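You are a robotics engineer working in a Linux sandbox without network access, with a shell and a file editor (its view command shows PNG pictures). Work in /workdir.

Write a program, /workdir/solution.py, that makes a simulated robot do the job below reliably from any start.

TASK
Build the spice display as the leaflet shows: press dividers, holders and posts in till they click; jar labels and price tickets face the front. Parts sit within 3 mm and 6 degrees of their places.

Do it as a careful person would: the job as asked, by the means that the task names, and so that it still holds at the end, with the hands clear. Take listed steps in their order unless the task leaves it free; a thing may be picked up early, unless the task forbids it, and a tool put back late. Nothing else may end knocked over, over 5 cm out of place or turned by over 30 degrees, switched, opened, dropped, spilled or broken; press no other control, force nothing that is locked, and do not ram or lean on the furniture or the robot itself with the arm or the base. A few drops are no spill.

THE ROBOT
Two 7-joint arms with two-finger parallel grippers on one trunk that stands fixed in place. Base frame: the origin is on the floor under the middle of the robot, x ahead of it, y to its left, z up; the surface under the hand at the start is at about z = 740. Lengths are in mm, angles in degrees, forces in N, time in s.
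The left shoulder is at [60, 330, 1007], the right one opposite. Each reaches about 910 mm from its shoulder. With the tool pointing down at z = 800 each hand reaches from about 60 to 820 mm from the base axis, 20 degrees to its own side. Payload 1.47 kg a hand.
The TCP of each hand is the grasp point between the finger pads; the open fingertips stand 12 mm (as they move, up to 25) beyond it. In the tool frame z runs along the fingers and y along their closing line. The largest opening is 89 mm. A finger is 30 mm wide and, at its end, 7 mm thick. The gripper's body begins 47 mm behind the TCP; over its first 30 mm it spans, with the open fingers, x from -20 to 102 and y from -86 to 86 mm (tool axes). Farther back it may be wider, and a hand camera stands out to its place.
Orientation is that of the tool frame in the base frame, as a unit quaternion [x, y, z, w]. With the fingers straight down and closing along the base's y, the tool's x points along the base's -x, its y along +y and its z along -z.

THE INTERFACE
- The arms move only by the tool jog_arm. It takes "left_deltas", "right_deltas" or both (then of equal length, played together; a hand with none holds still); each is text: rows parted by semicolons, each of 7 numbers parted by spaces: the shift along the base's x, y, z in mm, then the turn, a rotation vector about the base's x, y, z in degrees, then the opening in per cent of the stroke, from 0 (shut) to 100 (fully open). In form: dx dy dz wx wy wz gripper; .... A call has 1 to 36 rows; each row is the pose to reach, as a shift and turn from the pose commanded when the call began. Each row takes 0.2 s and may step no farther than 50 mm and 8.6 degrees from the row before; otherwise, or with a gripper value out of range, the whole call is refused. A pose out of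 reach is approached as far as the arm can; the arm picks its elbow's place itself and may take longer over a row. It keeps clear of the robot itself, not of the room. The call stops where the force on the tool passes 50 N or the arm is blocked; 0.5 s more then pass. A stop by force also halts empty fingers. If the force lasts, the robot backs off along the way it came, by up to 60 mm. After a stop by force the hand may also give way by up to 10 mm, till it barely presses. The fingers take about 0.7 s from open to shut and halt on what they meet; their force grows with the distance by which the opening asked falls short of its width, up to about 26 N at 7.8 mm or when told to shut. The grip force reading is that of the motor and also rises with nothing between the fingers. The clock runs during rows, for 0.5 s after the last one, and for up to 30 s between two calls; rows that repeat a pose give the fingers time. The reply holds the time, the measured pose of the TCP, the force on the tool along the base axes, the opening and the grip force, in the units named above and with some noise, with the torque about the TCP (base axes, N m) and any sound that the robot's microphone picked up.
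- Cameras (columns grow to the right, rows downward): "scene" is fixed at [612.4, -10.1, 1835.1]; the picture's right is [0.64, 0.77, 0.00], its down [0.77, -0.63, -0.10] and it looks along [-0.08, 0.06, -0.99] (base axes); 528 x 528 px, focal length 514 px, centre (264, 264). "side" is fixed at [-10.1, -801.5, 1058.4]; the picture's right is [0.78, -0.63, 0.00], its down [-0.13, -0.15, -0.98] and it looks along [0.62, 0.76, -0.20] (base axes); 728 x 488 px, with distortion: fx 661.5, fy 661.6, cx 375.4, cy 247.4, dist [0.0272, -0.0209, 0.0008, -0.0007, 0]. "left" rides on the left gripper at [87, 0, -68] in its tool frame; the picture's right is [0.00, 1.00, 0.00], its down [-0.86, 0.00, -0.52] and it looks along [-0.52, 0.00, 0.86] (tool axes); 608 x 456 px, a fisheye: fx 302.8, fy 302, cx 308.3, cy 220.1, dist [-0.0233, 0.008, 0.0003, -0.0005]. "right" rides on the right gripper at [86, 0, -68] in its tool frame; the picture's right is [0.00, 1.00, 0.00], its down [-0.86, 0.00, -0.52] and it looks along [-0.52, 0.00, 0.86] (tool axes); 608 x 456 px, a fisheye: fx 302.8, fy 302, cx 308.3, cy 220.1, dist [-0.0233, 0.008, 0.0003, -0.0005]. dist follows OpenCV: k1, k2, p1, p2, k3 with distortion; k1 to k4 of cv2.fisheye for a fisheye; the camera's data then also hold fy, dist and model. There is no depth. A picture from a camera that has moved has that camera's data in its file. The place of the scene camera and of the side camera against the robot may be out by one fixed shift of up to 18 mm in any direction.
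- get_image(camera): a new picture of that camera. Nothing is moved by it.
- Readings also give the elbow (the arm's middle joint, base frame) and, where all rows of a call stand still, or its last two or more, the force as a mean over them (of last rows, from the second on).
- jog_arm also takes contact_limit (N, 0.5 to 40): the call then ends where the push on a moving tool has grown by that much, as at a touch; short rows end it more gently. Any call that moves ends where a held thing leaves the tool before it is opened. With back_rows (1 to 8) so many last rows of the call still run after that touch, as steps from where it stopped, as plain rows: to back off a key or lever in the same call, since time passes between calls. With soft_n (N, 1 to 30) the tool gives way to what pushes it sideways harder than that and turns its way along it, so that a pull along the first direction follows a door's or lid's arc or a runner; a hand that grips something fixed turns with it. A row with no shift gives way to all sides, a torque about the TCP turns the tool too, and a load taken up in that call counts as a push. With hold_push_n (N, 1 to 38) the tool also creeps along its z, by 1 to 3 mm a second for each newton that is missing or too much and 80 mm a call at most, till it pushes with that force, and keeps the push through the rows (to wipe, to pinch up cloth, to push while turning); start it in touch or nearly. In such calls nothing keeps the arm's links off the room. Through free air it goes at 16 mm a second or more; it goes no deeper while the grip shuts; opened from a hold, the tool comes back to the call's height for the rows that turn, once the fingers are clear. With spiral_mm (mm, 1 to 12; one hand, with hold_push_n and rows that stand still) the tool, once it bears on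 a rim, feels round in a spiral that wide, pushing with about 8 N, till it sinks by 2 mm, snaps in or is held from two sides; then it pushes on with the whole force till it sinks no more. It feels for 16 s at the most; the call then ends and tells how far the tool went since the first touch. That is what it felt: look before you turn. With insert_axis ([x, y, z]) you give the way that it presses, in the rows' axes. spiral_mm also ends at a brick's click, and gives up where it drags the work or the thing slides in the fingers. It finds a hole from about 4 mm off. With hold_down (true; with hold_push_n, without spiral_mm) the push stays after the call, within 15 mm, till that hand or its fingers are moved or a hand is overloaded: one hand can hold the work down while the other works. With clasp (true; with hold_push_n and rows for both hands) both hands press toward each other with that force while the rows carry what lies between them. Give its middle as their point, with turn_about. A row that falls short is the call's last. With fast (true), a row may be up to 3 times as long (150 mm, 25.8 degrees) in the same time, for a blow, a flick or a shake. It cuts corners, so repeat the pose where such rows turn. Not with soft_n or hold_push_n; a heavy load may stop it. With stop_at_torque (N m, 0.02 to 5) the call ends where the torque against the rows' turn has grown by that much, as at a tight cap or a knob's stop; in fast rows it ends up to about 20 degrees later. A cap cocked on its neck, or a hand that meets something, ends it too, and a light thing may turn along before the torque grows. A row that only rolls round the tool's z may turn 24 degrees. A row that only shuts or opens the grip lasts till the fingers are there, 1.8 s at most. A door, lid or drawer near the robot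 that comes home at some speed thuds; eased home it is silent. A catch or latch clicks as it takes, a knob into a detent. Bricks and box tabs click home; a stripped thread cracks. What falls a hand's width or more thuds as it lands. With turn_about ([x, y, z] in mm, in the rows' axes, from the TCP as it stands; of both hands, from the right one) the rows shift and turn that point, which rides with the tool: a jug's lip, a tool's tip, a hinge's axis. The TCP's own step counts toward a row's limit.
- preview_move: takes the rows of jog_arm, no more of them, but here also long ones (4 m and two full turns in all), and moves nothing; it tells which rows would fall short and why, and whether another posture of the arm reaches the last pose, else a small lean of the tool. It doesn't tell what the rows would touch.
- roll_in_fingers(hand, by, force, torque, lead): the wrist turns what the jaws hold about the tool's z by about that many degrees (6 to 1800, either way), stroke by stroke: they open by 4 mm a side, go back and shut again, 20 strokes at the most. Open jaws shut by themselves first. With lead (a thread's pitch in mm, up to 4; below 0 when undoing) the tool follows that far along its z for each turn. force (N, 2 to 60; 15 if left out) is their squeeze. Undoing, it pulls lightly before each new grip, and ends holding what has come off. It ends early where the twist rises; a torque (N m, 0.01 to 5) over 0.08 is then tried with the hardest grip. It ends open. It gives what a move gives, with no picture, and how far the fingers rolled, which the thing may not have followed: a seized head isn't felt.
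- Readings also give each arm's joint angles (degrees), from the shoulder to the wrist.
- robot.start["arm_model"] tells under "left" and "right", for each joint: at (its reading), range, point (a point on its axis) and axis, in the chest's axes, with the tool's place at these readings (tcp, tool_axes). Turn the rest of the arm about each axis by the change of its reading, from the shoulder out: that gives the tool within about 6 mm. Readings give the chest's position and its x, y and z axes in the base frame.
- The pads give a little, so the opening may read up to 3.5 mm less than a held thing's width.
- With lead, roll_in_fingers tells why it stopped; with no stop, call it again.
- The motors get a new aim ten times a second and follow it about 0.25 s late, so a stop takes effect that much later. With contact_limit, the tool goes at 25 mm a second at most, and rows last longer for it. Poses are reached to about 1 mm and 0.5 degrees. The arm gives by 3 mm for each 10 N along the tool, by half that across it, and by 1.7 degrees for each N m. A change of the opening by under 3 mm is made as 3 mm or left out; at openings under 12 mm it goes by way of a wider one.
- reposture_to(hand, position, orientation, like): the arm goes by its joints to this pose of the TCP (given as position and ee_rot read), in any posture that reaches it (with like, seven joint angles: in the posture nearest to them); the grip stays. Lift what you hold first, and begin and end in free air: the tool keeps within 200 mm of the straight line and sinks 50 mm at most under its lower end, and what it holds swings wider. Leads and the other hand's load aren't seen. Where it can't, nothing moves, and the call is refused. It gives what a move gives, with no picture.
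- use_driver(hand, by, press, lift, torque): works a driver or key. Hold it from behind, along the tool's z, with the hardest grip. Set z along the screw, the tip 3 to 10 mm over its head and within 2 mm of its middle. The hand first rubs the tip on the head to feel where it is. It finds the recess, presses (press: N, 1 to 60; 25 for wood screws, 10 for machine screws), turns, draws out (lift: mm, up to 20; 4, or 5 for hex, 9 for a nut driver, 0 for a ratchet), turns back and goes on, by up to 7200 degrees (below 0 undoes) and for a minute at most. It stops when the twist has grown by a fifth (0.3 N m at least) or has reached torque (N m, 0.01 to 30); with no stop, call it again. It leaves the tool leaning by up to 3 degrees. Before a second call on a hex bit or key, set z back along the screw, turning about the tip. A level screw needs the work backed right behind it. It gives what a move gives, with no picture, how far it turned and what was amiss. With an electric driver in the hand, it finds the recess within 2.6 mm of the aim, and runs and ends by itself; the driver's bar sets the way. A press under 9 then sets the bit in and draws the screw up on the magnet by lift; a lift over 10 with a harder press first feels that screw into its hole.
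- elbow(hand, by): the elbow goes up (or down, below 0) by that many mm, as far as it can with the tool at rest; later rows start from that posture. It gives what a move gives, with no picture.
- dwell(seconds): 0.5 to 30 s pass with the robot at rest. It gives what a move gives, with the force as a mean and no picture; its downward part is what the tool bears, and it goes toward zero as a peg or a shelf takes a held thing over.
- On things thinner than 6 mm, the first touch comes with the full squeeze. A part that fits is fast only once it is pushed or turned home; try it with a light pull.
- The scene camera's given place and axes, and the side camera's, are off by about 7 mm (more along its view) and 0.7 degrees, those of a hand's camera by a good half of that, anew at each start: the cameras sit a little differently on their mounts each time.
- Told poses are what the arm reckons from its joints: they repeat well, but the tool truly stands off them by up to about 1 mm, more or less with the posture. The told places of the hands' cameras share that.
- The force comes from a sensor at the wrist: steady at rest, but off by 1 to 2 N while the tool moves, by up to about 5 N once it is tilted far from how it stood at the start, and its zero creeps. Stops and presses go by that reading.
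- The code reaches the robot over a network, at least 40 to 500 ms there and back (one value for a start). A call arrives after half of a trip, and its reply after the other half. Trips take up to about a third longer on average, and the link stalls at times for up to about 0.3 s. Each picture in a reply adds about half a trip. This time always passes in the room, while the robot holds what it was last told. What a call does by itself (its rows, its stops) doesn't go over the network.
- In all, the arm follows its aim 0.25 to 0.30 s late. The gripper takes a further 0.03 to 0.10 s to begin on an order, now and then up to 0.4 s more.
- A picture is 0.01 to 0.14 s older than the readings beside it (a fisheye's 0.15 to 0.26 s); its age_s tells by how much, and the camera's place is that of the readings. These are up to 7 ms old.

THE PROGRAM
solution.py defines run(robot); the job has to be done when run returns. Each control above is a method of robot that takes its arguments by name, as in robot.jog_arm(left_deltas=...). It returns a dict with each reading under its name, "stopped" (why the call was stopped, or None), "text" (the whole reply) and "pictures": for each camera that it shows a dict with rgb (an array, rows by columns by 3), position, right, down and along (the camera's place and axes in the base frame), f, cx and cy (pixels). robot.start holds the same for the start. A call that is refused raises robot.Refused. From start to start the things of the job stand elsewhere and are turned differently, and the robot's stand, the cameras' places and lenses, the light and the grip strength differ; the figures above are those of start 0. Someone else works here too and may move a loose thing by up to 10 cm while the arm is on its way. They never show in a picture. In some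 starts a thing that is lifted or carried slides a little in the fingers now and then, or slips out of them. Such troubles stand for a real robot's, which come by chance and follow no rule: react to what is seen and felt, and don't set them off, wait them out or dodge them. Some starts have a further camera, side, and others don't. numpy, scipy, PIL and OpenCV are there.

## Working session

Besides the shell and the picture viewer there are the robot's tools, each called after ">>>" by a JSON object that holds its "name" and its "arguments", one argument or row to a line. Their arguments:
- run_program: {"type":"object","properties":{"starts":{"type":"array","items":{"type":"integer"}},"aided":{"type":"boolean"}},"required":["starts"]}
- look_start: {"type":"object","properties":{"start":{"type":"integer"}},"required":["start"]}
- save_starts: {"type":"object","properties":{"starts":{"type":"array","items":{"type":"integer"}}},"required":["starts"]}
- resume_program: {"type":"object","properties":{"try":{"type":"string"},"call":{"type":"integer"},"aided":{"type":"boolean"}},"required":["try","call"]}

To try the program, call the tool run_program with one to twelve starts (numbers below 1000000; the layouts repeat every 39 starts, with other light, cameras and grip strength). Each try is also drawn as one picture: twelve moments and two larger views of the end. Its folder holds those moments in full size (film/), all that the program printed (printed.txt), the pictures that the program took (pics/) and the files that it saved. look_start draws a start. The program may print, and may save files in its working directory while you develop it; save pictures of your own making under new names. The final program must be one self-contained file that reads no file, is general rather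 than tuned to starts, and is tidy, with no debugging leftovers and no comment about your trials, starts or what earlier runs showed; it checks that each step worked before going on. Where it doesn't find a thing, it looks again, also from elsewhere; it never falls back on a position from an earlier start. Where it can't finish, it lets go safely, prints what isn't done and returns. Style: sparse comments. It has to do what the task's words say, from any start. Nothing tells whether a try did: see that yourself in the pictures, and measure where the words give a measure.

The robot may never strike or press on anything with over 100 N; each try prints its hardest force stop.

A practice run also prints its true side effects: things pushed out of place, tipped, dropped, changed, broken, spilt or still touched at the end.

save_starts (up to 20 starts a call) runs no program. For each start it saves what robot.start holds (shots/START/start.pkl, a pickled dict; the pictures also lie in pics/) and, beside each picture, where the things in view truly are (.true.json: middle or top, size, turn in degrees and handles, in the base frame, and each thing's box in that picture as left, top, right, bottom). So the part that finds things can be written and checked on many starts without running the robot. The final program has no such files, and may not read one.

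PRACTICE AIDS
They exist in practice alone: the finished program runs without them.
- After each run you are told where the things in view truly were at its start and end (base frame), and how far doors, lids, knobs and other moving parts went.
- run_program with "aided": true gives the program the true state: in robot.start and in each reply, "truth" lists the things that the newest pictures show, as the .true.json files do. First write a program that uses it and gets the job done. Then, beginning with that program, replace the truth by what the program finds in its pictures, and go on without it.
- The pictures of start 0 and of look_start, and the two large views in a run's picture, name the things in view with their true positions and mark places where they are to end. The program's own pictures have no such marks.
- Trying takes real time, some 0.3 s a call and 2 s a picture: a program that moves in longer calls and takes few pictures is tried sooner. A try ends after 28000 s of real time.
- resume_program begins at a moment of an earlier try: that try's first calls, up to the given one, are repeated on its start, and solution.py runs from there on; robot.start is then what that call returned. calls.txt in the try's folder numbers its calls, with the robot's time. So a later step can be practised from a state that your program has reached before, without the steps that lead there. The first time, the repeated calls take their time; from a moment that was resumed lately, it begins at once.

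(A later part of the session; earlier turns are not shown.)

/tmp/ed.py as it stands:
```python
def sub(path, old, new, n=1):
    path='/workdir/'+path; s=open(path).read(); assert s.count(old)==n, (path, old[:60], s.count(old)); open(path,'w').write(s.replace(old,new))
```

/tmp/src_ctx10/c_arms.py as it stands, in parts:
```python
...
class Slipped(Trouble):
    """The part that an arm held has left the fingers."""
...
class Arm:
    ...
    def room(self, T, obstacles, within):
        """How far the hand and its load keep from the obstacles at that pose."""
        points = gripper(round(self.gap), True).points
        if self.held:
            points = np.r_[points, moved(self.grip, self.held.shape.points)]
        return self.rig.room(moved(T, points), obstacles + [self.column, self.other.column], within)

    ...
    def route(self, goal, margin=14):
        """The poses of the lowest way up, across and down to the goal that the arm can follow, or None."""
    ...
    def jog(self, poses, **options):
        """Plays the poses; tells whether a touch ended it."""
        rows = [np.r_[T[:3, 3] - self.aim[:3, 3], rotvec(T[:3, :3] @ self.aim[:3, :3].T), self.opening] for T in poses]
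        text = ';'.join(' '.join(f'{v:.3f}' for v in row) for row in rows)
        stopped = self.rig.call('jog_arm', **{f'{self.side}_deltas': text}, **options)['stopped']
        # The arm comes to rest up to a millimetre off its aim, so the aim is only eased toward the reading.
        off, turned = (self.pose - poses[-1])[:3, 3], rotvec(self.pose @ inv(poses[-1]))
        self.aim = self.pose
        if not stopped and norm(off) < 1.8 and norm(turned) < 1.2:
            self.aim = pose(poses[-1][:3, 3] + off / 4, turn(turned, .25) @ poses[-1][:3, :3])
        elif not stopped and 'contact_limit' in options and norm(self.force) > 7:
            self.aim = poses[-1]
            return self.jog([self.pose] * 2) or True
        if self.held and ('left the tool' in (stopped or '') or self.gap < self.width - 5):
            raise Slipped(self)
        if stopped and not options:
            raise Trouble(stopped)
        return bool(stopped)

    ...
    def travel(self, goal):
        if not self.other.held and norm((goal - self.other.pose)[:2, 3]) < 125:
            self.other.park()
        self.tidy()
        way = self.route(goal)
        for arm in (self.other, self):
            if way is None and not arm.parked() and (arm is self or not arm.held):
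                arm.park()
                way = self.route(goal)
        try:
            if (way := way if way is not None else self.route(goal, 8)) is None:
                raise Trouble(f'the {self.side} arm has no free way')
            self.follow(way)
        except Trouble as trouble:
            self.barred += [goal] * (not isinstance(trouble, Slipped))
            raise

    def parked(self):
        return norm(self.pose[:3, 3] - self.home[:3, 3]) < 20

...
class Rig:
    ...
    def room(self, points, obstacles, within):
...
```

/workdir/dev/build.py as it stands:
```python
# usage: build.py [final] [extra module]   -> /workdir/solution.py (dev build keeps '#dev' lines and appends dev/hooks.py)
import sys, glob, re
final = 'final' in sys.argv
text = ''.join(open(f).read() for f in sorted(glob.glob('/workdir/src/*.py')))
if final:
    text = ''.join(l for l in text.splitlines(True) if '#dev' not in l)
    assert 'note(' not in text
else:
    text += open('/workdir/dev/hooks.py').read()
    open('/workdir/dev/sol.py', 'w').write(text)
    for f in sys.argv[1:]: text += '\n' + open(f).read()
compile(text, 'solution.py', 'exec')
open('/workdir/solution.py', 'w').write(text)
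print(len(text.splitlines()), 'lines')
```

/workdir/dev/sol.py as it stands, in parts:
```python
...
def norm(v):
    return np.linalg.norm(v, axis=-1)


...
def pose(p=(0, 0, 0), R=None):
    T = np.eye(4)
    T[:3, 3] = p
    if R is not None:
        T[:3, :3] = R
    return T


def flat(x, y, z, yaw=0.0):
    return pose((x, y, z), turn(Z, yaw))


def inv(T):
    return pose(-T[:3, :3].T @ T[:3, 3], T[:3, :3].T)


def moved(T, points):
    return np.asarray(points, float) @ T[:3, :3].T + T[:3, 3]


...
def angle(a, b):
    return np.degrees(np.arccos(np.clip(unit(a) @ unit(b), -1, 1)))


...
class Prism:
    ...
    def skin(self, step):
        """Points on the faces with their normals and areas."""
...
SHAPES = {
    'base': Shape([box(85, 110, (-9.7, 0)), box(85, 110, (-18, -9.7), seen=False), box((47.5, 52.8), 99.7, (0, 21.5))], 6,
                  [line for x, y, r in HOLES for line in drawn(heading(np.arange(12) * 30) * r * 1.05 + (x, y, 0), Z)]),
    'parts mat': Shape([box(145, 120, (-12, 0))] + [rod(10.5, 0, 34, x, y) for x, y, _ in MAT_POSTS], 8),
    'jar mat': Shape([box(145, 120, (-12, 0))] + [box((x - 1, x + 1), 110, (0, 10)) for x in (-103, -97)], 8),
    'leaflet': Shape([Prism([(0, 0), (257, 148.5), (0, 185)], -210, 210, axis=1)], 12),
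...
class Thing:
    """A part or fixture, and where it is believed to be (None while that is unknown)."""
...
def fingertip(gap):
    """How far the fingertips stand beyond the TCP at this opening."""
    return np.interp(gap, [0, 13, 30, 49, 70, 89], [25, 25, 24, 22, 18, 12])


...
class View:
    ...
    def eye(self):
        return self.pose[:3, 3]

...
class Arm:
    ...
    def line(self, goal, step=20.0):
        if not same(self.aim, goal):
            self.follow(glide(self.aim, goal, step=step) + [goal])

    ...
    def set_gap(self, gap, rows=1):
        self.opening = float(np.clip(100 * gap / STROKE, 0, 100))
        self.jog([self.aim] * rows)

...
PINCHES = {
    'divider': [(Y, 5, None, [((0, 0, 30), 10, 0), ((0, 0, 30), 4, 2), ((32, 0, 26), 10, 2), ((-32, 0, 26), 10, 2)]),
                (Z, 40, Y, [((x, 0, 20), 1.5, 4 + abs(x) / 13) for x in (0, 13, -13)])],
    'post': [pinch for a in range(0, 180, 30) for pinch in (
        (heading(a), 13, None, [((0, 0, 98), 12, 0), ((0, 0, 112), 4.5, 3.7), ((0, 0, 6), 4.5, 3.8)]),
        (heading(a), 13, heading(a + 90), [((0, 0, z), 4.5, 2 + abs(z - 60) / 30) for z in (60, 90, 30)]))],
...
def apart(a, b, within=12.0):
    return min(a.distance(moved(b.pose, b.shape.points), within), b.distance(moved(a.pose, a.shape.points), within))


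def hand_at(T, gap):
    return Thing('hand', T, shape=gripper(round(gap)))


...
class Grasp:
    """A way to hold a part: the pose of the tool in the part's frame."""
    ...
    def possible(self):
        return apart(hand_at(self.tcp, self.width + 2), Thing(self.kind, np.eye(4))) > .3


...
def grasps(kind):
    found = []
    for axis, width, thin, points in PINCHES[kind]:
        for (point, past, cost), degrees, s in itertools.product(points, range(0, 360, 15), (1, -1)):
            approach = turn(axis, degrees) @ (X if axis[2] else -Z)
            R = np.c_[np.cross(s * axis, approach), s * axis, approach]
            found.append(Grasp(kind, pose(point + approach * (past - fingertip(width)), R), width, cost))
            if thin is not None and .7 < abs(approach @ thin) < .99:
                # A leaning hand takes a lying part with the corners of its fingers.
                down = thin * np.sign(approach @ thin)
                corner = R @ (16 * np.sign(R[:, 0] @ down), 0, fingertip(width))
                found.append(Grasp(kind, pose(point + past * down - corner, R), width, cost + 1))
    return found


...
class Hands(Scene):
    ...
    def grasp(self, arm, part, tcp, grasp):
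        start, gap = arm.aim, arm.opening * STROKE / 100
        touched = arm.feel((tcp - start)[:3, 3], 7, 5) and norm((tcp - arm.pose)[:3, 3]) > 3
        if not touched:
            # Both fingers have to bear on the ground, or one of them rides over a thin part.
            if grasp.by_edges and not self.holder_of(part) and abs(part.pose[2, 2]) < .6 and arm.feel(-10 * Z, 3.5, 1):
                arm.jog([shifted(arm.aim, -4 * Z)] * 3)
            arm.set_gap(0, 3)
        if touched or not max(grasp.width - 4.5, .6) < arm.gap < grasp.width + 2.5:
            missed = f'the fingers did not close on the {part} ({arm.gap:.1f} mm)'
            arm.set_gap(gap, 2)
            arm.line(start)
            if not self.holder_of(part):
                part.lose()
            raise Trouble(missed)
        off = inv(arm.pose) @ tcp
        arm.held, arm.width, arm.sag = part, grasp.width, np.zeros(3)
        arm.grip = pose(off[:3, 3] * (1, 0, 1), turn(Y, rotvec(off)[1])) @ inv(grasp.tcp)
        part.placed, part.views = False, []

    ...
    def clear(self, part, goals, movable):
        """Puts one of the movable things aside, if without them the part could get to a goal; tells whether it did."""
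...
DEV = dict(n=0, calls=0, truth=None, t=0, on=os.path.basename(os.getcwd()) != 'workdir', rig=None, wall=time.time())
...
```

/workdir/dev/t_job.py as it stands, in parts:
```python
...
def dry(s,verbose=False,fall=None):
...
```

>>> {"name": "resume_program", "arguments": {
  "try": "024_start92",
  "call": 303,
  "aided": true
}}

```text
start 92: the program ran to its end; ended at 956 s after 132 calls; force stops 1, the hardest at 54 N; side effects: none; picture: runs/027_start92/film.png
truly, at the start (base frame, mm): header sign middle [664.0, -240.0, 779.0], turned -90.0 degrees; red price ticket middle [498.0, 280.0, 770.0], turned -90.0 degrees; chilli flake jar middle [698.0, 360.0, 794.0], turned -76.0 degrees; chilli flake jar middle [598.0, 440.0, 794.0], turned -112.0 degrees; yellow price ticket middle [498.0, 440.0, 770.0], turned -90.0 degrees; five spice jar middle [698.0, 280.0, 794.0], turned -82.0 degrees; five spice jar middle [598.0, 360.0, 794.0], turned -65.0 degrees; green price ticket middle [498.0, 360.0, 770.0], turned -90.0 degrees; green pepper jar middle [698.0, 440.0, 794.0], turned -100.0 degrees; green pepper jar middle [598.0, 280.0, 794.0], turned -107.0 degrees; lane divider middle [518.0, -162.0, 768.0], turned -90.0 degrees; lane divider middle [518.0, -214.0, 768.0], turned -90.0 degrees; lane divider middle [518.0, -266.0, 768.0], turned -90.0 degrees; lane divider middle [518.0, -318.0, 768.0], turned -90.0 degrees; ticket holder middle [613.0, -158.0, 758.0], turned -90.0 degrees; ticket holder middle [656.0, -391.0, 746.0], turned -176.0 degrees
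truly, at the end (base frame, mm): header sign middle [664.0, -240.0, 779.0], turned -90.0 degrees; red price ticket middle [550.0, 118.0, 780.0], turned -90.0 degrees; chilli flake jar middle [698.0, 360.0, 794.0], turned -76.0 degrees; chilli flake jar middle [598.0, 440.0, 794.0], turned -112.0 degrees; yellow price ticket middle [550.0, 60.0, 780.0], turned -90.0 degrees; five spice jar middle [698.0, 280.0, 794.0], turned -82.0 degrees; five spice jar middle [598.0, 360.0, 794.0], turned -65.0 degrees; green price ticket middle [447.0, 44.0, 741.0], turned -93.0 degrees; green pepper jar middle [698.0, 440.0, 794.0], turned -100.0 degrees; green pepper jar middle [598.0, 280.0, 794.0], turned -107.0 degrees; lane divider middle [611.0, 147.0, 774.0], turned -90.0 degrees; lane divider middle [611.0, 89.0, 774.0], turned -90.0 degrees; lane divider middle [611.0, 31.0, 774.0], turned -90.0 degrees; lane divider middle [612.0, -27.0, 774.0], turned -90.0 degrees; ticket holder middle [549.0, 118.0, 764.0], turned -90.0 degrees; ticket holder middle [550.0, 1.0, 764.0], turned 90.0 degrees
{'roll': 0, 'pitch': 15, 'dx': 0, 'dy': 0} z 765.6 [-2.2, 0.6, 7.6] [0.1, -0.07, 0.07] -> 44.0 27.8 [-1.6, 3.0, 9.5]  [506.  31. 741.] -91.0
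      lifted 44.0 ([503.0, 31.0, 755.0], 90)
{'roll': 0, 'pitch': -15, 'dx': 0, 'dy': 0} z 765.5 [-1.4, 0.8, 7.3] [0.11, 0.1, 0.0] -> 44.0 25.6 [-2.1, 1.3, 9.6]  [500.  31. 741.] -92.0
      lifted 44.0 ([496.0, 31.0, 755.0], 90)
{'roll': 0, 'pitch': 30, 'dx': 0, 'dy': 0} z 782.0 [-2.1, 0.6, 4.7] [0.04, -0.6, 0.11] -> 0.0 21.1 [-2.7, 0.6, 4.8]  [493.  31. 741.] -92.0
{'roll': 0, 'pitch': -30, 'dx': 0, 'dy': 0} z 766.9 [-2.4, 1.3, 8.6] [0.16, 0.14, 0.06] -> 44.0 26.8 [-2.7, 2.5, 11.1]  [493.  31. 741.] -92.0
      lifted 44.0 ([489.0, 31.0, 756.0], 90)
{'roll': 0, 'pitch': 15, 'dx': 0, 'dy': 3} z 765.5 [-2.4, 0.8, 8.2] [0.17, -0.05, 0.05] -> 44.0 27.7 [-1.1, 2.5, 9.6]  [486.  30. 741.] -92.0
      lifted 44.0 ([481.0, 33.0, 756.0], 90)
{'roll': 0, 'pitch': -15, 'dx': 0, 'dy': -3} z 765.8 [-1.3, 1.0, 7.2] [0.1, 0.1, 0.0] -> 44.0 26.4 [-1.8, 1.6, 9.0]  [479.  34. 741.] -92.0
      lifted 44.0 ([475.0, 31.0, 755.0], 90)
{'roll': 1.2, 'pitch': 15, 'dx': 0, 'dy': 0} z 766.2 [-2.1, -0.3, 6.1] [-0.14, -0.03, -0.03] -> 43.5 28.0 [-1.9, -2.0, 8.8]  [472.  31. 741.] -93.0
      lifted 43.5 ([468.0, 32.0, 756.0], 90)
{'roll': -1.2, 'pitch': 15, 'dx': 0, 'dy': 0} z 766.3 [-3.1, 1.2, 8.2] [0.29, -0.04, 0.12] -> 43.5 28.0 [-0.4, 3.4, 10.3]  [464.  31. 741.] -92.0
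      lifted 43.5 ([461.0, 31.0, 756.0], 90)
{'roll': 0, 'pitch': 15, 'dx': -6, 'dy': 0} z 765.6 [-3.5, 2.0, 9.0] [0.15, -0.03, 0.07] -> 44.0 27.1 [-1.4, -0.1, 9.8]  [458.  30. 741.] -93.0
      lifted 44.0 ([454.0, 30.0, 755.0], 90)
{'roll': 0, 'pitch': -15, 'dx': 6, 'dy': 0} z 765.6 [-2.6, 1.7, 8.1] [0.16, 0.14, 0.03] -> 44.0 25.5 [-2.3, 1.6, 9.9]  [452.  29. 741.] -93.0
      lifted 44.0 ([448.0, 29.0, 756.0], 90)
{'roll': 0, 'pitch': 0, 'dx': 0, 'dy': 0} z 762.3 [-0.1, -0.4, 6.0] [0.03, 0.05, 0.02] -> 0.0 9.6 [-0.5, 1.0, 13.8]  [444.  28. 741.] -93.0
{'roll': 0, 'pitch': 3, 'dx': 0, 'dy': 0} z 763.3 [-1.1, 0.0, 7.7] [0.04, -0.13, 0.04] -> 0.0 21.8 [-0.1, 2.2, 12.4]  [445.  39. 741.] -93.0
{'roll': 0, 'pitch': 45, 'dx': 0, 'dy': 0} z 806.4 [-4.9, 1.4, 5.4] [0.0, -0.66, 0.19] -> 0.0 22.1 [-5.1, 1.2, 5.4]  [447.  44. 741.] -93.0
```

```bash
cd /workdir
python3 dev/build.py && cd dev && cat > t_bite.py <<'E'
from sol import *
import collections
for kind in PINCHES:
    sh = SHAPES[kind]
    pts = np.concatenate([p.skin(1.0) for p in sh.prisms])
    res = collections.defaultdict(list)
    for g in grasps(kind):
        if not g.possible: continue
        q = moved(inv(g.tcp), pts[:, :3]); n = pts[:, 3:6] @ g.tcp[:3, 1]
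        tip = fingertip(g.width) + 2 * g.by_edges
        inside = (abs(q[:, 0]) < 16) & (q[:, 2] < tip) & (q[:, 2] > tip - 42)
        a = min(pts[inside & (s * n > .7) & (s * q[:, 1] > g.width / 2 - 1.5), 6].sum() for s in (1, -1))
        res[g.width, round(g.cost, 1)].append(a)
    for k, v in sorted(res.items()):
        print(kind, k, len(v), np.percentile(v, [0, 10, 25, 50, 100]).round(0), (np.array(v) < 6).sum())
E
python3 t_bite.py
```

```text
2372 lines
divider (5, 0) 30 [ 632.  634.  672.  865. 1199.] 0
divider (5, 2) 74 [ 442.  479.  733.  757. 1248.] 0
divider (40, 4.0) 28 [119. 119. 120. 132. 151.] 0
divider (40, 5.0) 72 [ 25.  27.  64. 131. 170.] 0
divider (40, 6.0) 48 [25. 25. 26. 35. 64.] 0
post (13, 0) 228 [231. 235. 255. 266. 348.] 0
post (13, 2.0) 216 [215. 218. 231. 238. 338.] 0
post (13, 3.0) 648 [ 72.  83. 216. 235. 338.] 0
post (13, 3.7) 228 [ 62.  64.  74. 128. 319.] 0
post (13, 3.8) 228 [ 80.  86.  99. 151. 334.] 0
post (13, 4.0) 288 [ 71.  72.  72.  85. 169.] 0
holder (9, 0) 2 [475. 475. 475. 475. 475.] 0
holder (9, 0.4) 6 [275. 275. 275. 275. 285.] 0
holder (11.4, 8) 96 [176. 183. 197. 269. 816.] 0
holder (52, 3.0) 48 [152. 152. 157. 168. 185.] 0
holder (52, 4.0) 24 [88. 88. 89. 89. 91.] 0
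holder (52, 4.2) 96 [ 75.  78.  95. 169. 218.] 0
holder (52, 5.2) 48 [ 37.  39.  49.  68. 131.] 0
holder (52, 5.3) 96 [  0.   4.  23. 107. 218.] 12
holder (52, 6.3) 48 [  0.   0.   2.  15. 111.] 16
ticket (2, 0) 48 [ 345.  347.  399.  579. 1146.] 0
ticket (2, 0.5) 48 [ 182.  189.  246.  468. 1134.] 0
ticket (2, 4) 240 [ 118.  186.  290.  464. 1323.] 0
ticket (44, 6.4) 48 [37. 37. 37. 38. 63.] 0
ticket (44, 6.8) 48 [26. 26. 27. 41. 55.] 0
ticket (44, 7.4) 24 [2. 2. 2. 3. 8.] 16
ticket (44, 7.6) 48 [26. 26. 27. 40. 55.] 0
ticket (44, 7.8) 24 [1. 1. 2. 3. 8.] 16
ticket (44, 8.0) 48 [14. 14. 15. 40. 61.] 0
ticket (44, 8.6) 24 [2. 2. 2. 3. 8.] 16
ticket (44, 8.8) 48 [14. 14. 15. 40. 62.] 0
ticket (44, 9.0) 24 [1. 1. 2. 3. 8.] 16
ticket (44, 9.8) 24 [2. 2. 2. 3. 8.] 16
jar (46, 0) 408 [215. 232. 254. 308. 377.] 0
jar (46, 0.5) 144 [153. 160. 177. 234. 428.] 0
jar (46, 1) 456 [114. 127. 137. 198. 382.] 0
jar (46, 3) 576 [446. 478. 492. 540. 653.] 0
sign (12, 0.0) 20 [ 799.  800.  801.  898. 1342.] 0
sign (12, 1.5) 32 [ 799.  799.  801.  849. 1342.] 0
sign (55, 3.0) 28 [343. 343. 343. 349. 371.] 0
sign (55, 4.0) 96 [139. 162. 321. 349. 553.] 0
sign (55, 5.0) 44 [139. 139. 139. 162. 263.] 0
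sign (55, 7) 36 [155. 157. 160. 191. 358.] 0
sign (55, 8) 24 [19. 19. 19. 25. 46.] 0
```

```bash
cd /workdir && ls /tmp/ed.py && cp -r src /tmp/src_ctx11 && python3 - <<'E'
import sys; sys.path.insert(0,'/tmp')
from ed import sub
sub('src/d_plan.py', """        return apart(hand_at(self.tcp, self.width + 2), Thing(self.kind, np.eye(4))) > .3
""", """        \"\"\"Whether the pads bear on the part, and nothing else of the hand does.\"\"\"
        skin, tip = SHAPES[self.kind].skin, fingertip(self.width)
        x, y, z = moved(inv(self.tcp), skin[:, :3]).T
        bearing = skin[(abs(x) < 15) & (abs(y) > self.width / 2 - 1.5) & (z < tip) & (z > tip - 42), 6].sum()
        return (self.by_edges or bearing > 40) and apart(hand_at(self.tcp, self.width + 2), Thing(self.kind, np.eye(4))) > .3

    def distrust(self):
        \"\"\"Makes this grasp and those much like it a later choice.\"\"\"
        for other in grasps(self.kind):
            other.cost += 3 * (norm((other.tcp - self.tcp)[:3, 3]) < 8 and angle(other.tcp[:3, 2], self.tcp[:3, 2]) < 10)
""")
sub('src/d_plan.py', """            found.append(Grasp(kind, pose(point + approach * (past - fingertip(width)), R), width, cost))
""", """            # Upright fingers tend to ride over a card that lies flat.
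            rides = kind == 'ticket' and thin is not None and abs(approach @ thin) > .99
            found.append(Grasp(kind, pose(point + approach * (past - fingertip(width)), R), width, cost + 8 * rides))
""")
sub('src/f_job.py', """            arm.set_gap(gap, 2)
            arm.line(start)
""", """            grasp.distrust()
            arm.set_gap(gap, 2)
            arm.line(start)
""")
E
python3 dev/build.py && cd dev && python3 - <<'E'
from sol import *
import collections
for kind in PINCHES:
    c = collections.Counter((g.width, round(g.cost,1)) for g in grasps(kind) if g.possible)
    print(kind, sorted(c.items()))
E
```

```text
/tmp/ed.py
2384 lines
divider [((5, 0), 30), ((5, 2), 74), ((40, 4.0), 28), ((40, 5.0), 72), ((40, 6.0), 48)]
post [((13, 0), 228), ((13, 2.0), 216), ((13, 3.0), 648), ((13, 3.7), 228), ((13, 3.8), 228), ((13, 4.0), 288)]
holder [((9, 0), 2), ((9, 0.4), 6), ((11.4, 8), 96), ((52, 3.0), 48), ((52, 4.0), 24), ((52, 4.2), 96), ((52, 5.2), 48), ((52, 5.3), 76), ((52, 6.3), 20)]
ticket [((2, 0), 48), ((2, 0.5), 48), ((2, 4), 240), ((44, np.float64(6.4)), 44), ((44, np.float64(6.8)), 44), ((44, 7.4), 24), ((44, np.float64(7.6)), 44), ((44, 7.8), 24), ((44, np.float64(8.0)), 44), ((44, 8.6), 24), ((44, np.float64(8.8)), 44), ((44, 9.0), 24), ((44, 9.8), 24), ((44, np.float64(14.4)), 4), ((44, np.float64(14.8)), 4), ((44, np.float64(15.6)), 4), ((44, np.float64(16.0)), 4), ((44, np.float64(16.8)), 4)]
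jar [((46, 0), 408), ((46, 0.5), 144), ((46, 1), 456), ((46, 3), 576)]
sign [((12, 0.0), 20), ((12, 1.5), 32), ((55, 3.0), 28), ((55, 4.0), 96), ((55, 5.0), 44), ((55, 7), 36), ((55, 8), 16)]
```

```bash
cd /workdir/dev && cat t_job.py; grep -h "left the tool" ../runs/0{08,12,14,17,18,19,24}_*/log.txt | cut -c1-70 | head -40
```

```text
# offline: the whole job on the kinematic robot with perfect sight
import sys; sys.path.insert(0,'/workdir/dev')
from t_plan import *
import sol, traceback
class V: id=0
def dry(s,verbose=False,fall=None):
    job=world(s); fk=job.robot; rng=np.random.default_rng(s); out=[]; M=job.mats['parts mat']
    if s in (0,4,5,6,10,12,20,24,25,28,29,32,36):
        p=[p for p in job.parts if p.kind=='holder'][2]
        while True:
            T=M.pose@flat(rng.uniform(20,125),-rng.uniform(138,155),-6,90+rng.uniform(-45,45)+180*rng.integers(2))@pose(R=turn(Y,90)); p.pose=T@pose(-p.shape.centre)
            if min(apart(p,t) for t in job.known(p))>1: break
    obs=[]
    def look(self): return V()
    Arm.look=look
    def confirm(part,view,l=0): return True
    job.confirm=confirm; job.study=lambda p:None; job.review=lambda *a:None; job.anchor=lambda v:v; job.measure=lambda *a:True
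    def hunt(p): raise RuntimeError('hunt')
    job.hunt=hunt
    def inspect(arm,part,place,strict):
        job.observe(arm,part,place,.7*part.shape.hi[2]); part.placed=True
    job.inspect=inspect
    def observe(arm,part,place,h,again=0):
        goal=job.base.pose@place; v=Job.observe(job,arm,part,place,h,again); e=moved(arm.other.pose,CAMERA)-moved(goal,(0,0,30))
        obs.append('!' if len(v)<2 else '%.0f/%.0f/%.0f'%(min(a:=angle(e*(1,1,0),arm.pose[:3,1]*(1,1,0)),180-a),90-angle(e,Z),norm(e)/10)); return v
    job.observe=observe
    def grasp(arm,part,tcp,g):
        fk.width[arm.side]=g.width-.3; Job.grasp(job,arm,part,tcp,g)
    job.grasp=grasp
    def let_go(arm,gap,way): fk.width[arm.side]=0; Job.let_go(job,arm,gap,way)
    job.let_go=let_go
    def feel(self,way,force,speed):
        if force>20 and way[2]<0: job.clicks+=1; way=way+30*Z
        if force==3.5: return F(self,way+(6 if speed>1 else 9)*Z,force,speed)
        if force==3: 
            self.jog([shifted(self.aim,-20*Z)]); return True
        return F(self,way,force,speed)
    Arm.feel=feel
    def jog(self,poses,**o):
        if 'spiral_mm' in o: job.clicks+=1; return J(self,[shifted(self.aim,-11*Z)])
        return J(self,poses,**o)
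    Arm.jog=jog
    def drag(part,goals):
        Job.nudge(job,part,goals); part.pose=at_rest(part,part.hints[-1],job.known(part),job.table); part.hints=[]; obs.append('DRAG')
    job.nudge=drag
    def aside(part,spot): obs.append('ASIDE-'+part.kind); Job.put_aside(job,part,spot)
    job.put_aside=aside
    def rec(t,keep=None): obs.append('TROUBLE(%s)'%t); Job.recover(job,t,keep)
    job.recover=rec
    c0=time.process_time()
    for a in job.arms: a.park()
    if fall: return fall(job,obs)
    for st in job.steps():
        t=fk.t; obs.clear()
        try: job.install(st)
        except Trouble as e: obs.append('FAILED')
        o=[x for i,x in enumerate(obs) if x not in obs[:i]]
        if verbose or any(x[0] in '!DATF' or int(x.split('/')[0])>46 and st.kind not in ROUND or int(x.split('/')[1])>55 for x in o): out.append('%s %.0fs %s;'%(st.name,fk.t-t,' '.join(o)))
    print(s,job.base.pose[:2,3].astype(int),'T%.0f cpu%.0f'%(fk.t,time.process_time()-c0),*out,flush=True)
F=Arm.feel; J=Arm.jog
if __name__=='__main__':
    DEV['on']=False; DEV['echo']='e' in sys.argv
    for s in sys.argv[1:]:
        if s.isdigit():
            try: dry(int(s),'v' in sys.argv)
            except Exception: print(s,traceback.format_exc()[-900:])
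l [549. 314. 954.] e [ 0.8 -0.9  0.6] 91.0 F [0.0, 0.1, 0.0] M [-0.02,
l [648. 540. 954.] e [-0.3  0.4  1. ] 99.0 F [-0.3, -0.1, 0.4] M [0.02
  #449 t969 jog l (697.1 439.6 925.2 y158 t0) F[ 0.1  0.4 -0.9] g0.0 q
  #296 t708 jog l (453.1 229.1 863.9 y93 t0) F[-0.3 -0.1  0.2] g0.0 q[
  #140 t356 jog r (635.2 -69.6 934.3 y-150 t0) F[ 0.1 -0.1 -0.1] g0.0 
  #352 t866 jog l (697.5 180.4 882.4 y158 t0) F[-0.4 -0.3  0.3] g0.0 q
  #126 t344 jog l (469.0 47.8 766.0 y179 t0) F[-0.1  0.   2.5] g33.2 q
  #149 t388 jog l (494.8 53.2 771.7 y178 t0) F[0.4 0.7 0.2] g0.0 q[14,
TROUBLE stopped in row 4 (left hand): the held thing left the tool; th
  #157 t384 jog l (554.4 -43.5 765.9 y-180 t25) F[-0.2 -0.7  1.1] g56.
  #171 t405 jog l (546.8 -41.1 773.7 y-91 t0) F[-0.3 -0.4  0. ] g32.9 
TROUBLE stopped in row 4 (left hand): the held thing left the tool; th
  #107 t325 jog l (489.2 396.7 1001.9 y-171 t0) F[ 0.   0.5 -0.2] g32.
  #104 t289 jog l (597.9 -6.3 794.7 y179 t0) F[-0.4  0.  -0.3] g0.0 q[
TROUBLE stopped in row 4 (left hand): the held thing left the tool; th
  #55 t158 jog l (448.1 380.7 816.3 y90 t0) F[-0.2  0.1 -0.1] g0.0 q[-
  #181 t485 jog l (468.4 79.8 766.5 y89 t20) F[ 0.1 -0.8  0.7] g49.2 q
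  #192 t505 jog l (469.1 88.6 762.5 y89 t0) F[-0.8 -0.5  1.6] g51.5 q[
  #204 t525 jog l (471.6 79.7 765.1 y89 t20) F[ 0.6 -0.5  2.9] g58.9 q
  #168 t418 jog l (493.3 -260.4 779.6 y-178 t20) F[-0.4  1.3  2.6] g43
TROUBLE stopped in row 1 (left hand): the held thing left the tool; th
  #295 t650 jog l (418.3 12.7 762.7 y93 t0) F[-1.2  0.4  3.2] g50.4 q[
  #74 t210 jog r (559.7 139.5 841.0 y-180 t0) F[-0.2 -0.2 -0.3] g0.0 q
  #535 t1167 jog l (423.1 128.6 778.0 y90 t20) F[-1.9  0.3 -0.2] g0.0 
  #103 t291 jog l (498.2 235.2 816.0 y90 t15) F[-0.2 -0.7  0.2] g0.0 q
  #256 t640 jog l (498.1 360.1 816.0 y90 t0) F[ 1.  -0.5  0.4] g0.0 q[
  #388 t1030 jog l (591.4 386.2 960.5 y-145 t0) F[-0.4  0.1 -0.2] g13.
  #366 t993 jog l (603.9 387.5 958.0 y179 t0) F[-1.2  0.   0.8] g0.0 q
  #123 t330 jog l (632.2 238.4 939.6 y180 t15) F[-0.1  0.2  0.4] g0.0 
  #398 t1073 jog l (447.6 539.9 816.6 y-90 t0) F[0.5 0.  0. ] g0.0 q[-
  #492 t1297 jog l (647.0 460.8 961.1 y-104 t0) F[ 0.4 -0.5  0.2] g0.0
  #271 t669 jog l (546.5 6.7 1066.7 y90 t0) F[-0.1 -0.2  0.6] g0.0 q[1
  #393 t1041 jog l (513.1 39.4 766.3 y175 t0) F[-0.1 -0.5  0.7] g0.0 q
TROUBLE stopped in row 1 (left hand): the held thing left the tool; th
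  #394 t1042 jog l (512.7 40.3 793.4 y175 t0) F[-0.3 -0.3 -0.2] g0.0 q
```

```bash
cd /workdir && python3 - <<'E'
import sys; sys.path.insert(0,'/tmp')
from ed import sub
sub('src/c_arms.py', """        if self.held and ('left the tool' in (stopped or '') or self.gap < self.width - 5):
            raise Slipped(self)
        if stopped and not options:
""", """        emptied = 'left the tool' in (stopped or '')
        if self.held and (emptied or self.gap < self.width - 5):
            raise Slipped(self)
        if stopped and not options and not emptied:
""")
E
python3 dev/build.py; cd dev && cat > t_high.py <<'E'
from t_job import *
DEV['on']=False
FO=Arm.follow; L=[]
def follow(self,poses):
    if self.held and len(poses)>8:
        low=[moved(T@self.grip,self.held.shape.corners)[:,2].min()-740 for T in poses]
        if norm((poses[-1]-self.aim)[:2,3])>50: L.append('%s%s%.0f%s'%(self.side[0],self.held.kind[0].upper(),max(low),'' if self.other.parked() else '*'))
    FO(self,poses)
Arm.follow=follow
for s in sys.argv[1:]:
    L.clear(); dry(int(s)); print('   ',*L,flush=True)
E
(python3 t_high.py 14 0 6 > /tmp/h1.txt &  python3 t_high.py 3 12 21 > /tmp/h2.txt; wait); cat /tmp/h1.txt /tmp/h2.txt
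```

```text
2385 lines
14 [618  60] T733 cpu53
    rD48 rD48* rD48* rD48* rP79 rP79* rH94 rH94 rH89 lT76 lT76* lT276* lJ131* lJ166* lJ131 lJ131* lJ131* lJ131 rS166
0 [568  10] T723 cpu48
    rD48 rD48* rD48* rD48* rP79 rP79* rH94 rH94 rH89 lH96 lT76* lT76* lT76* lJ131* lJ166* lJ131 lJ131* lJ131* lJ131 rS166
6 [568 160] T763 cpu44
    lD48 rD48 rD48* rD48* lP79 rP79* lH94 rH94 rH89 lH96 lT76 lT76 lT76* lJ131* lJ166* lJ131 lJ131* lJ131* lJ131 lS166
3 [618  60] T807 cpu58
    rD48 rD48* rD48* rD48* rP79 rP79* rH94 rH95 lH86 rH154 lT76 lT76 lT76 lJ131* lJ166* lJ131 lJ131* lJ131* lJ131 rS166
12 [568 -40] T744 cpu44
    rD48 rD48* rD48* rD48* rP79 rP79* rH94 rH94* rH95 lH86 lT76* lT76 lT76 lJ131* lJ166* lJ131 lJ131* lJ131* lJ131 rS165
21 [568 110] T719 cpu39
    rD48 rD48* rD48* rD48* rP169 rP79* rH94 rH94* rH94* lT76 lT76* lT76 lJ131* lJ166* lJ166 lJ131* lJ131* lJ131 rS158 lS177
```

```bash
cd /workdir && python3 - <<'E'
import sys; sys.path.insert(0,'/tmp')
from ed import sub
sub('src/c_arms.py', """        way = self.route(goal)
        for arm in (self.other, self):
""", """        way = self.route(goal)
        # A load is not swung high over the other hand if that can make room.
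        if way and self.held and not (self.other.held or self.other.parked()):
            way = way if max(T[2, 3] for T in way) < max(self.aim[2, 3], goal[2, 3]) + 150 else None
        for arm in (self.other, self):
""")
E
python3 dev/build.py; cd dev && (python3 t_high.py 14 6 > /tmp/h1.txt &  python3 t_high.py 24 25 > /tmp/h2.txt; wait); cat /tmp/h1.txt /tmp/h2.txt
```

```text
2388 lines
14 [618  60] T737 cpu50
    rD48 rD48* rD48* rD48* rP79 rP79* rH94 rH94 rH89 lT76 lT76* lT76 lJ131* lJ166* lJ131 lJ131* lJ131* lJ131 rS166
6 [568 160] T763 cpu45
    lD48 rD48 rD48* rD48* lP79 rP79* lH94 rH94 rH89 lH96 lT76 lT76 lT76* lJ131* lJ166* lJ131 lJ131* lJ131* lJ131 lS166
24 [568  10] T714 cpu44
    rD48 rD48* rD48* rD48* rP79 rP79* rH94 rH94* rH91 lH96 lT76* lT76* lT76* lJ131* lJ166* lJ166 lJ131* lJ131* lJ131 rS166
25 [618 -40] T772 cpu46
    rD48 rD48* rD48* rD48* rP79 rP79* rH94 rH94* rH89 lH96 lT76 lT76 lT76 lJ76* lJ166 lJ131 lJ131* lJ131* lJ131 rS166
```

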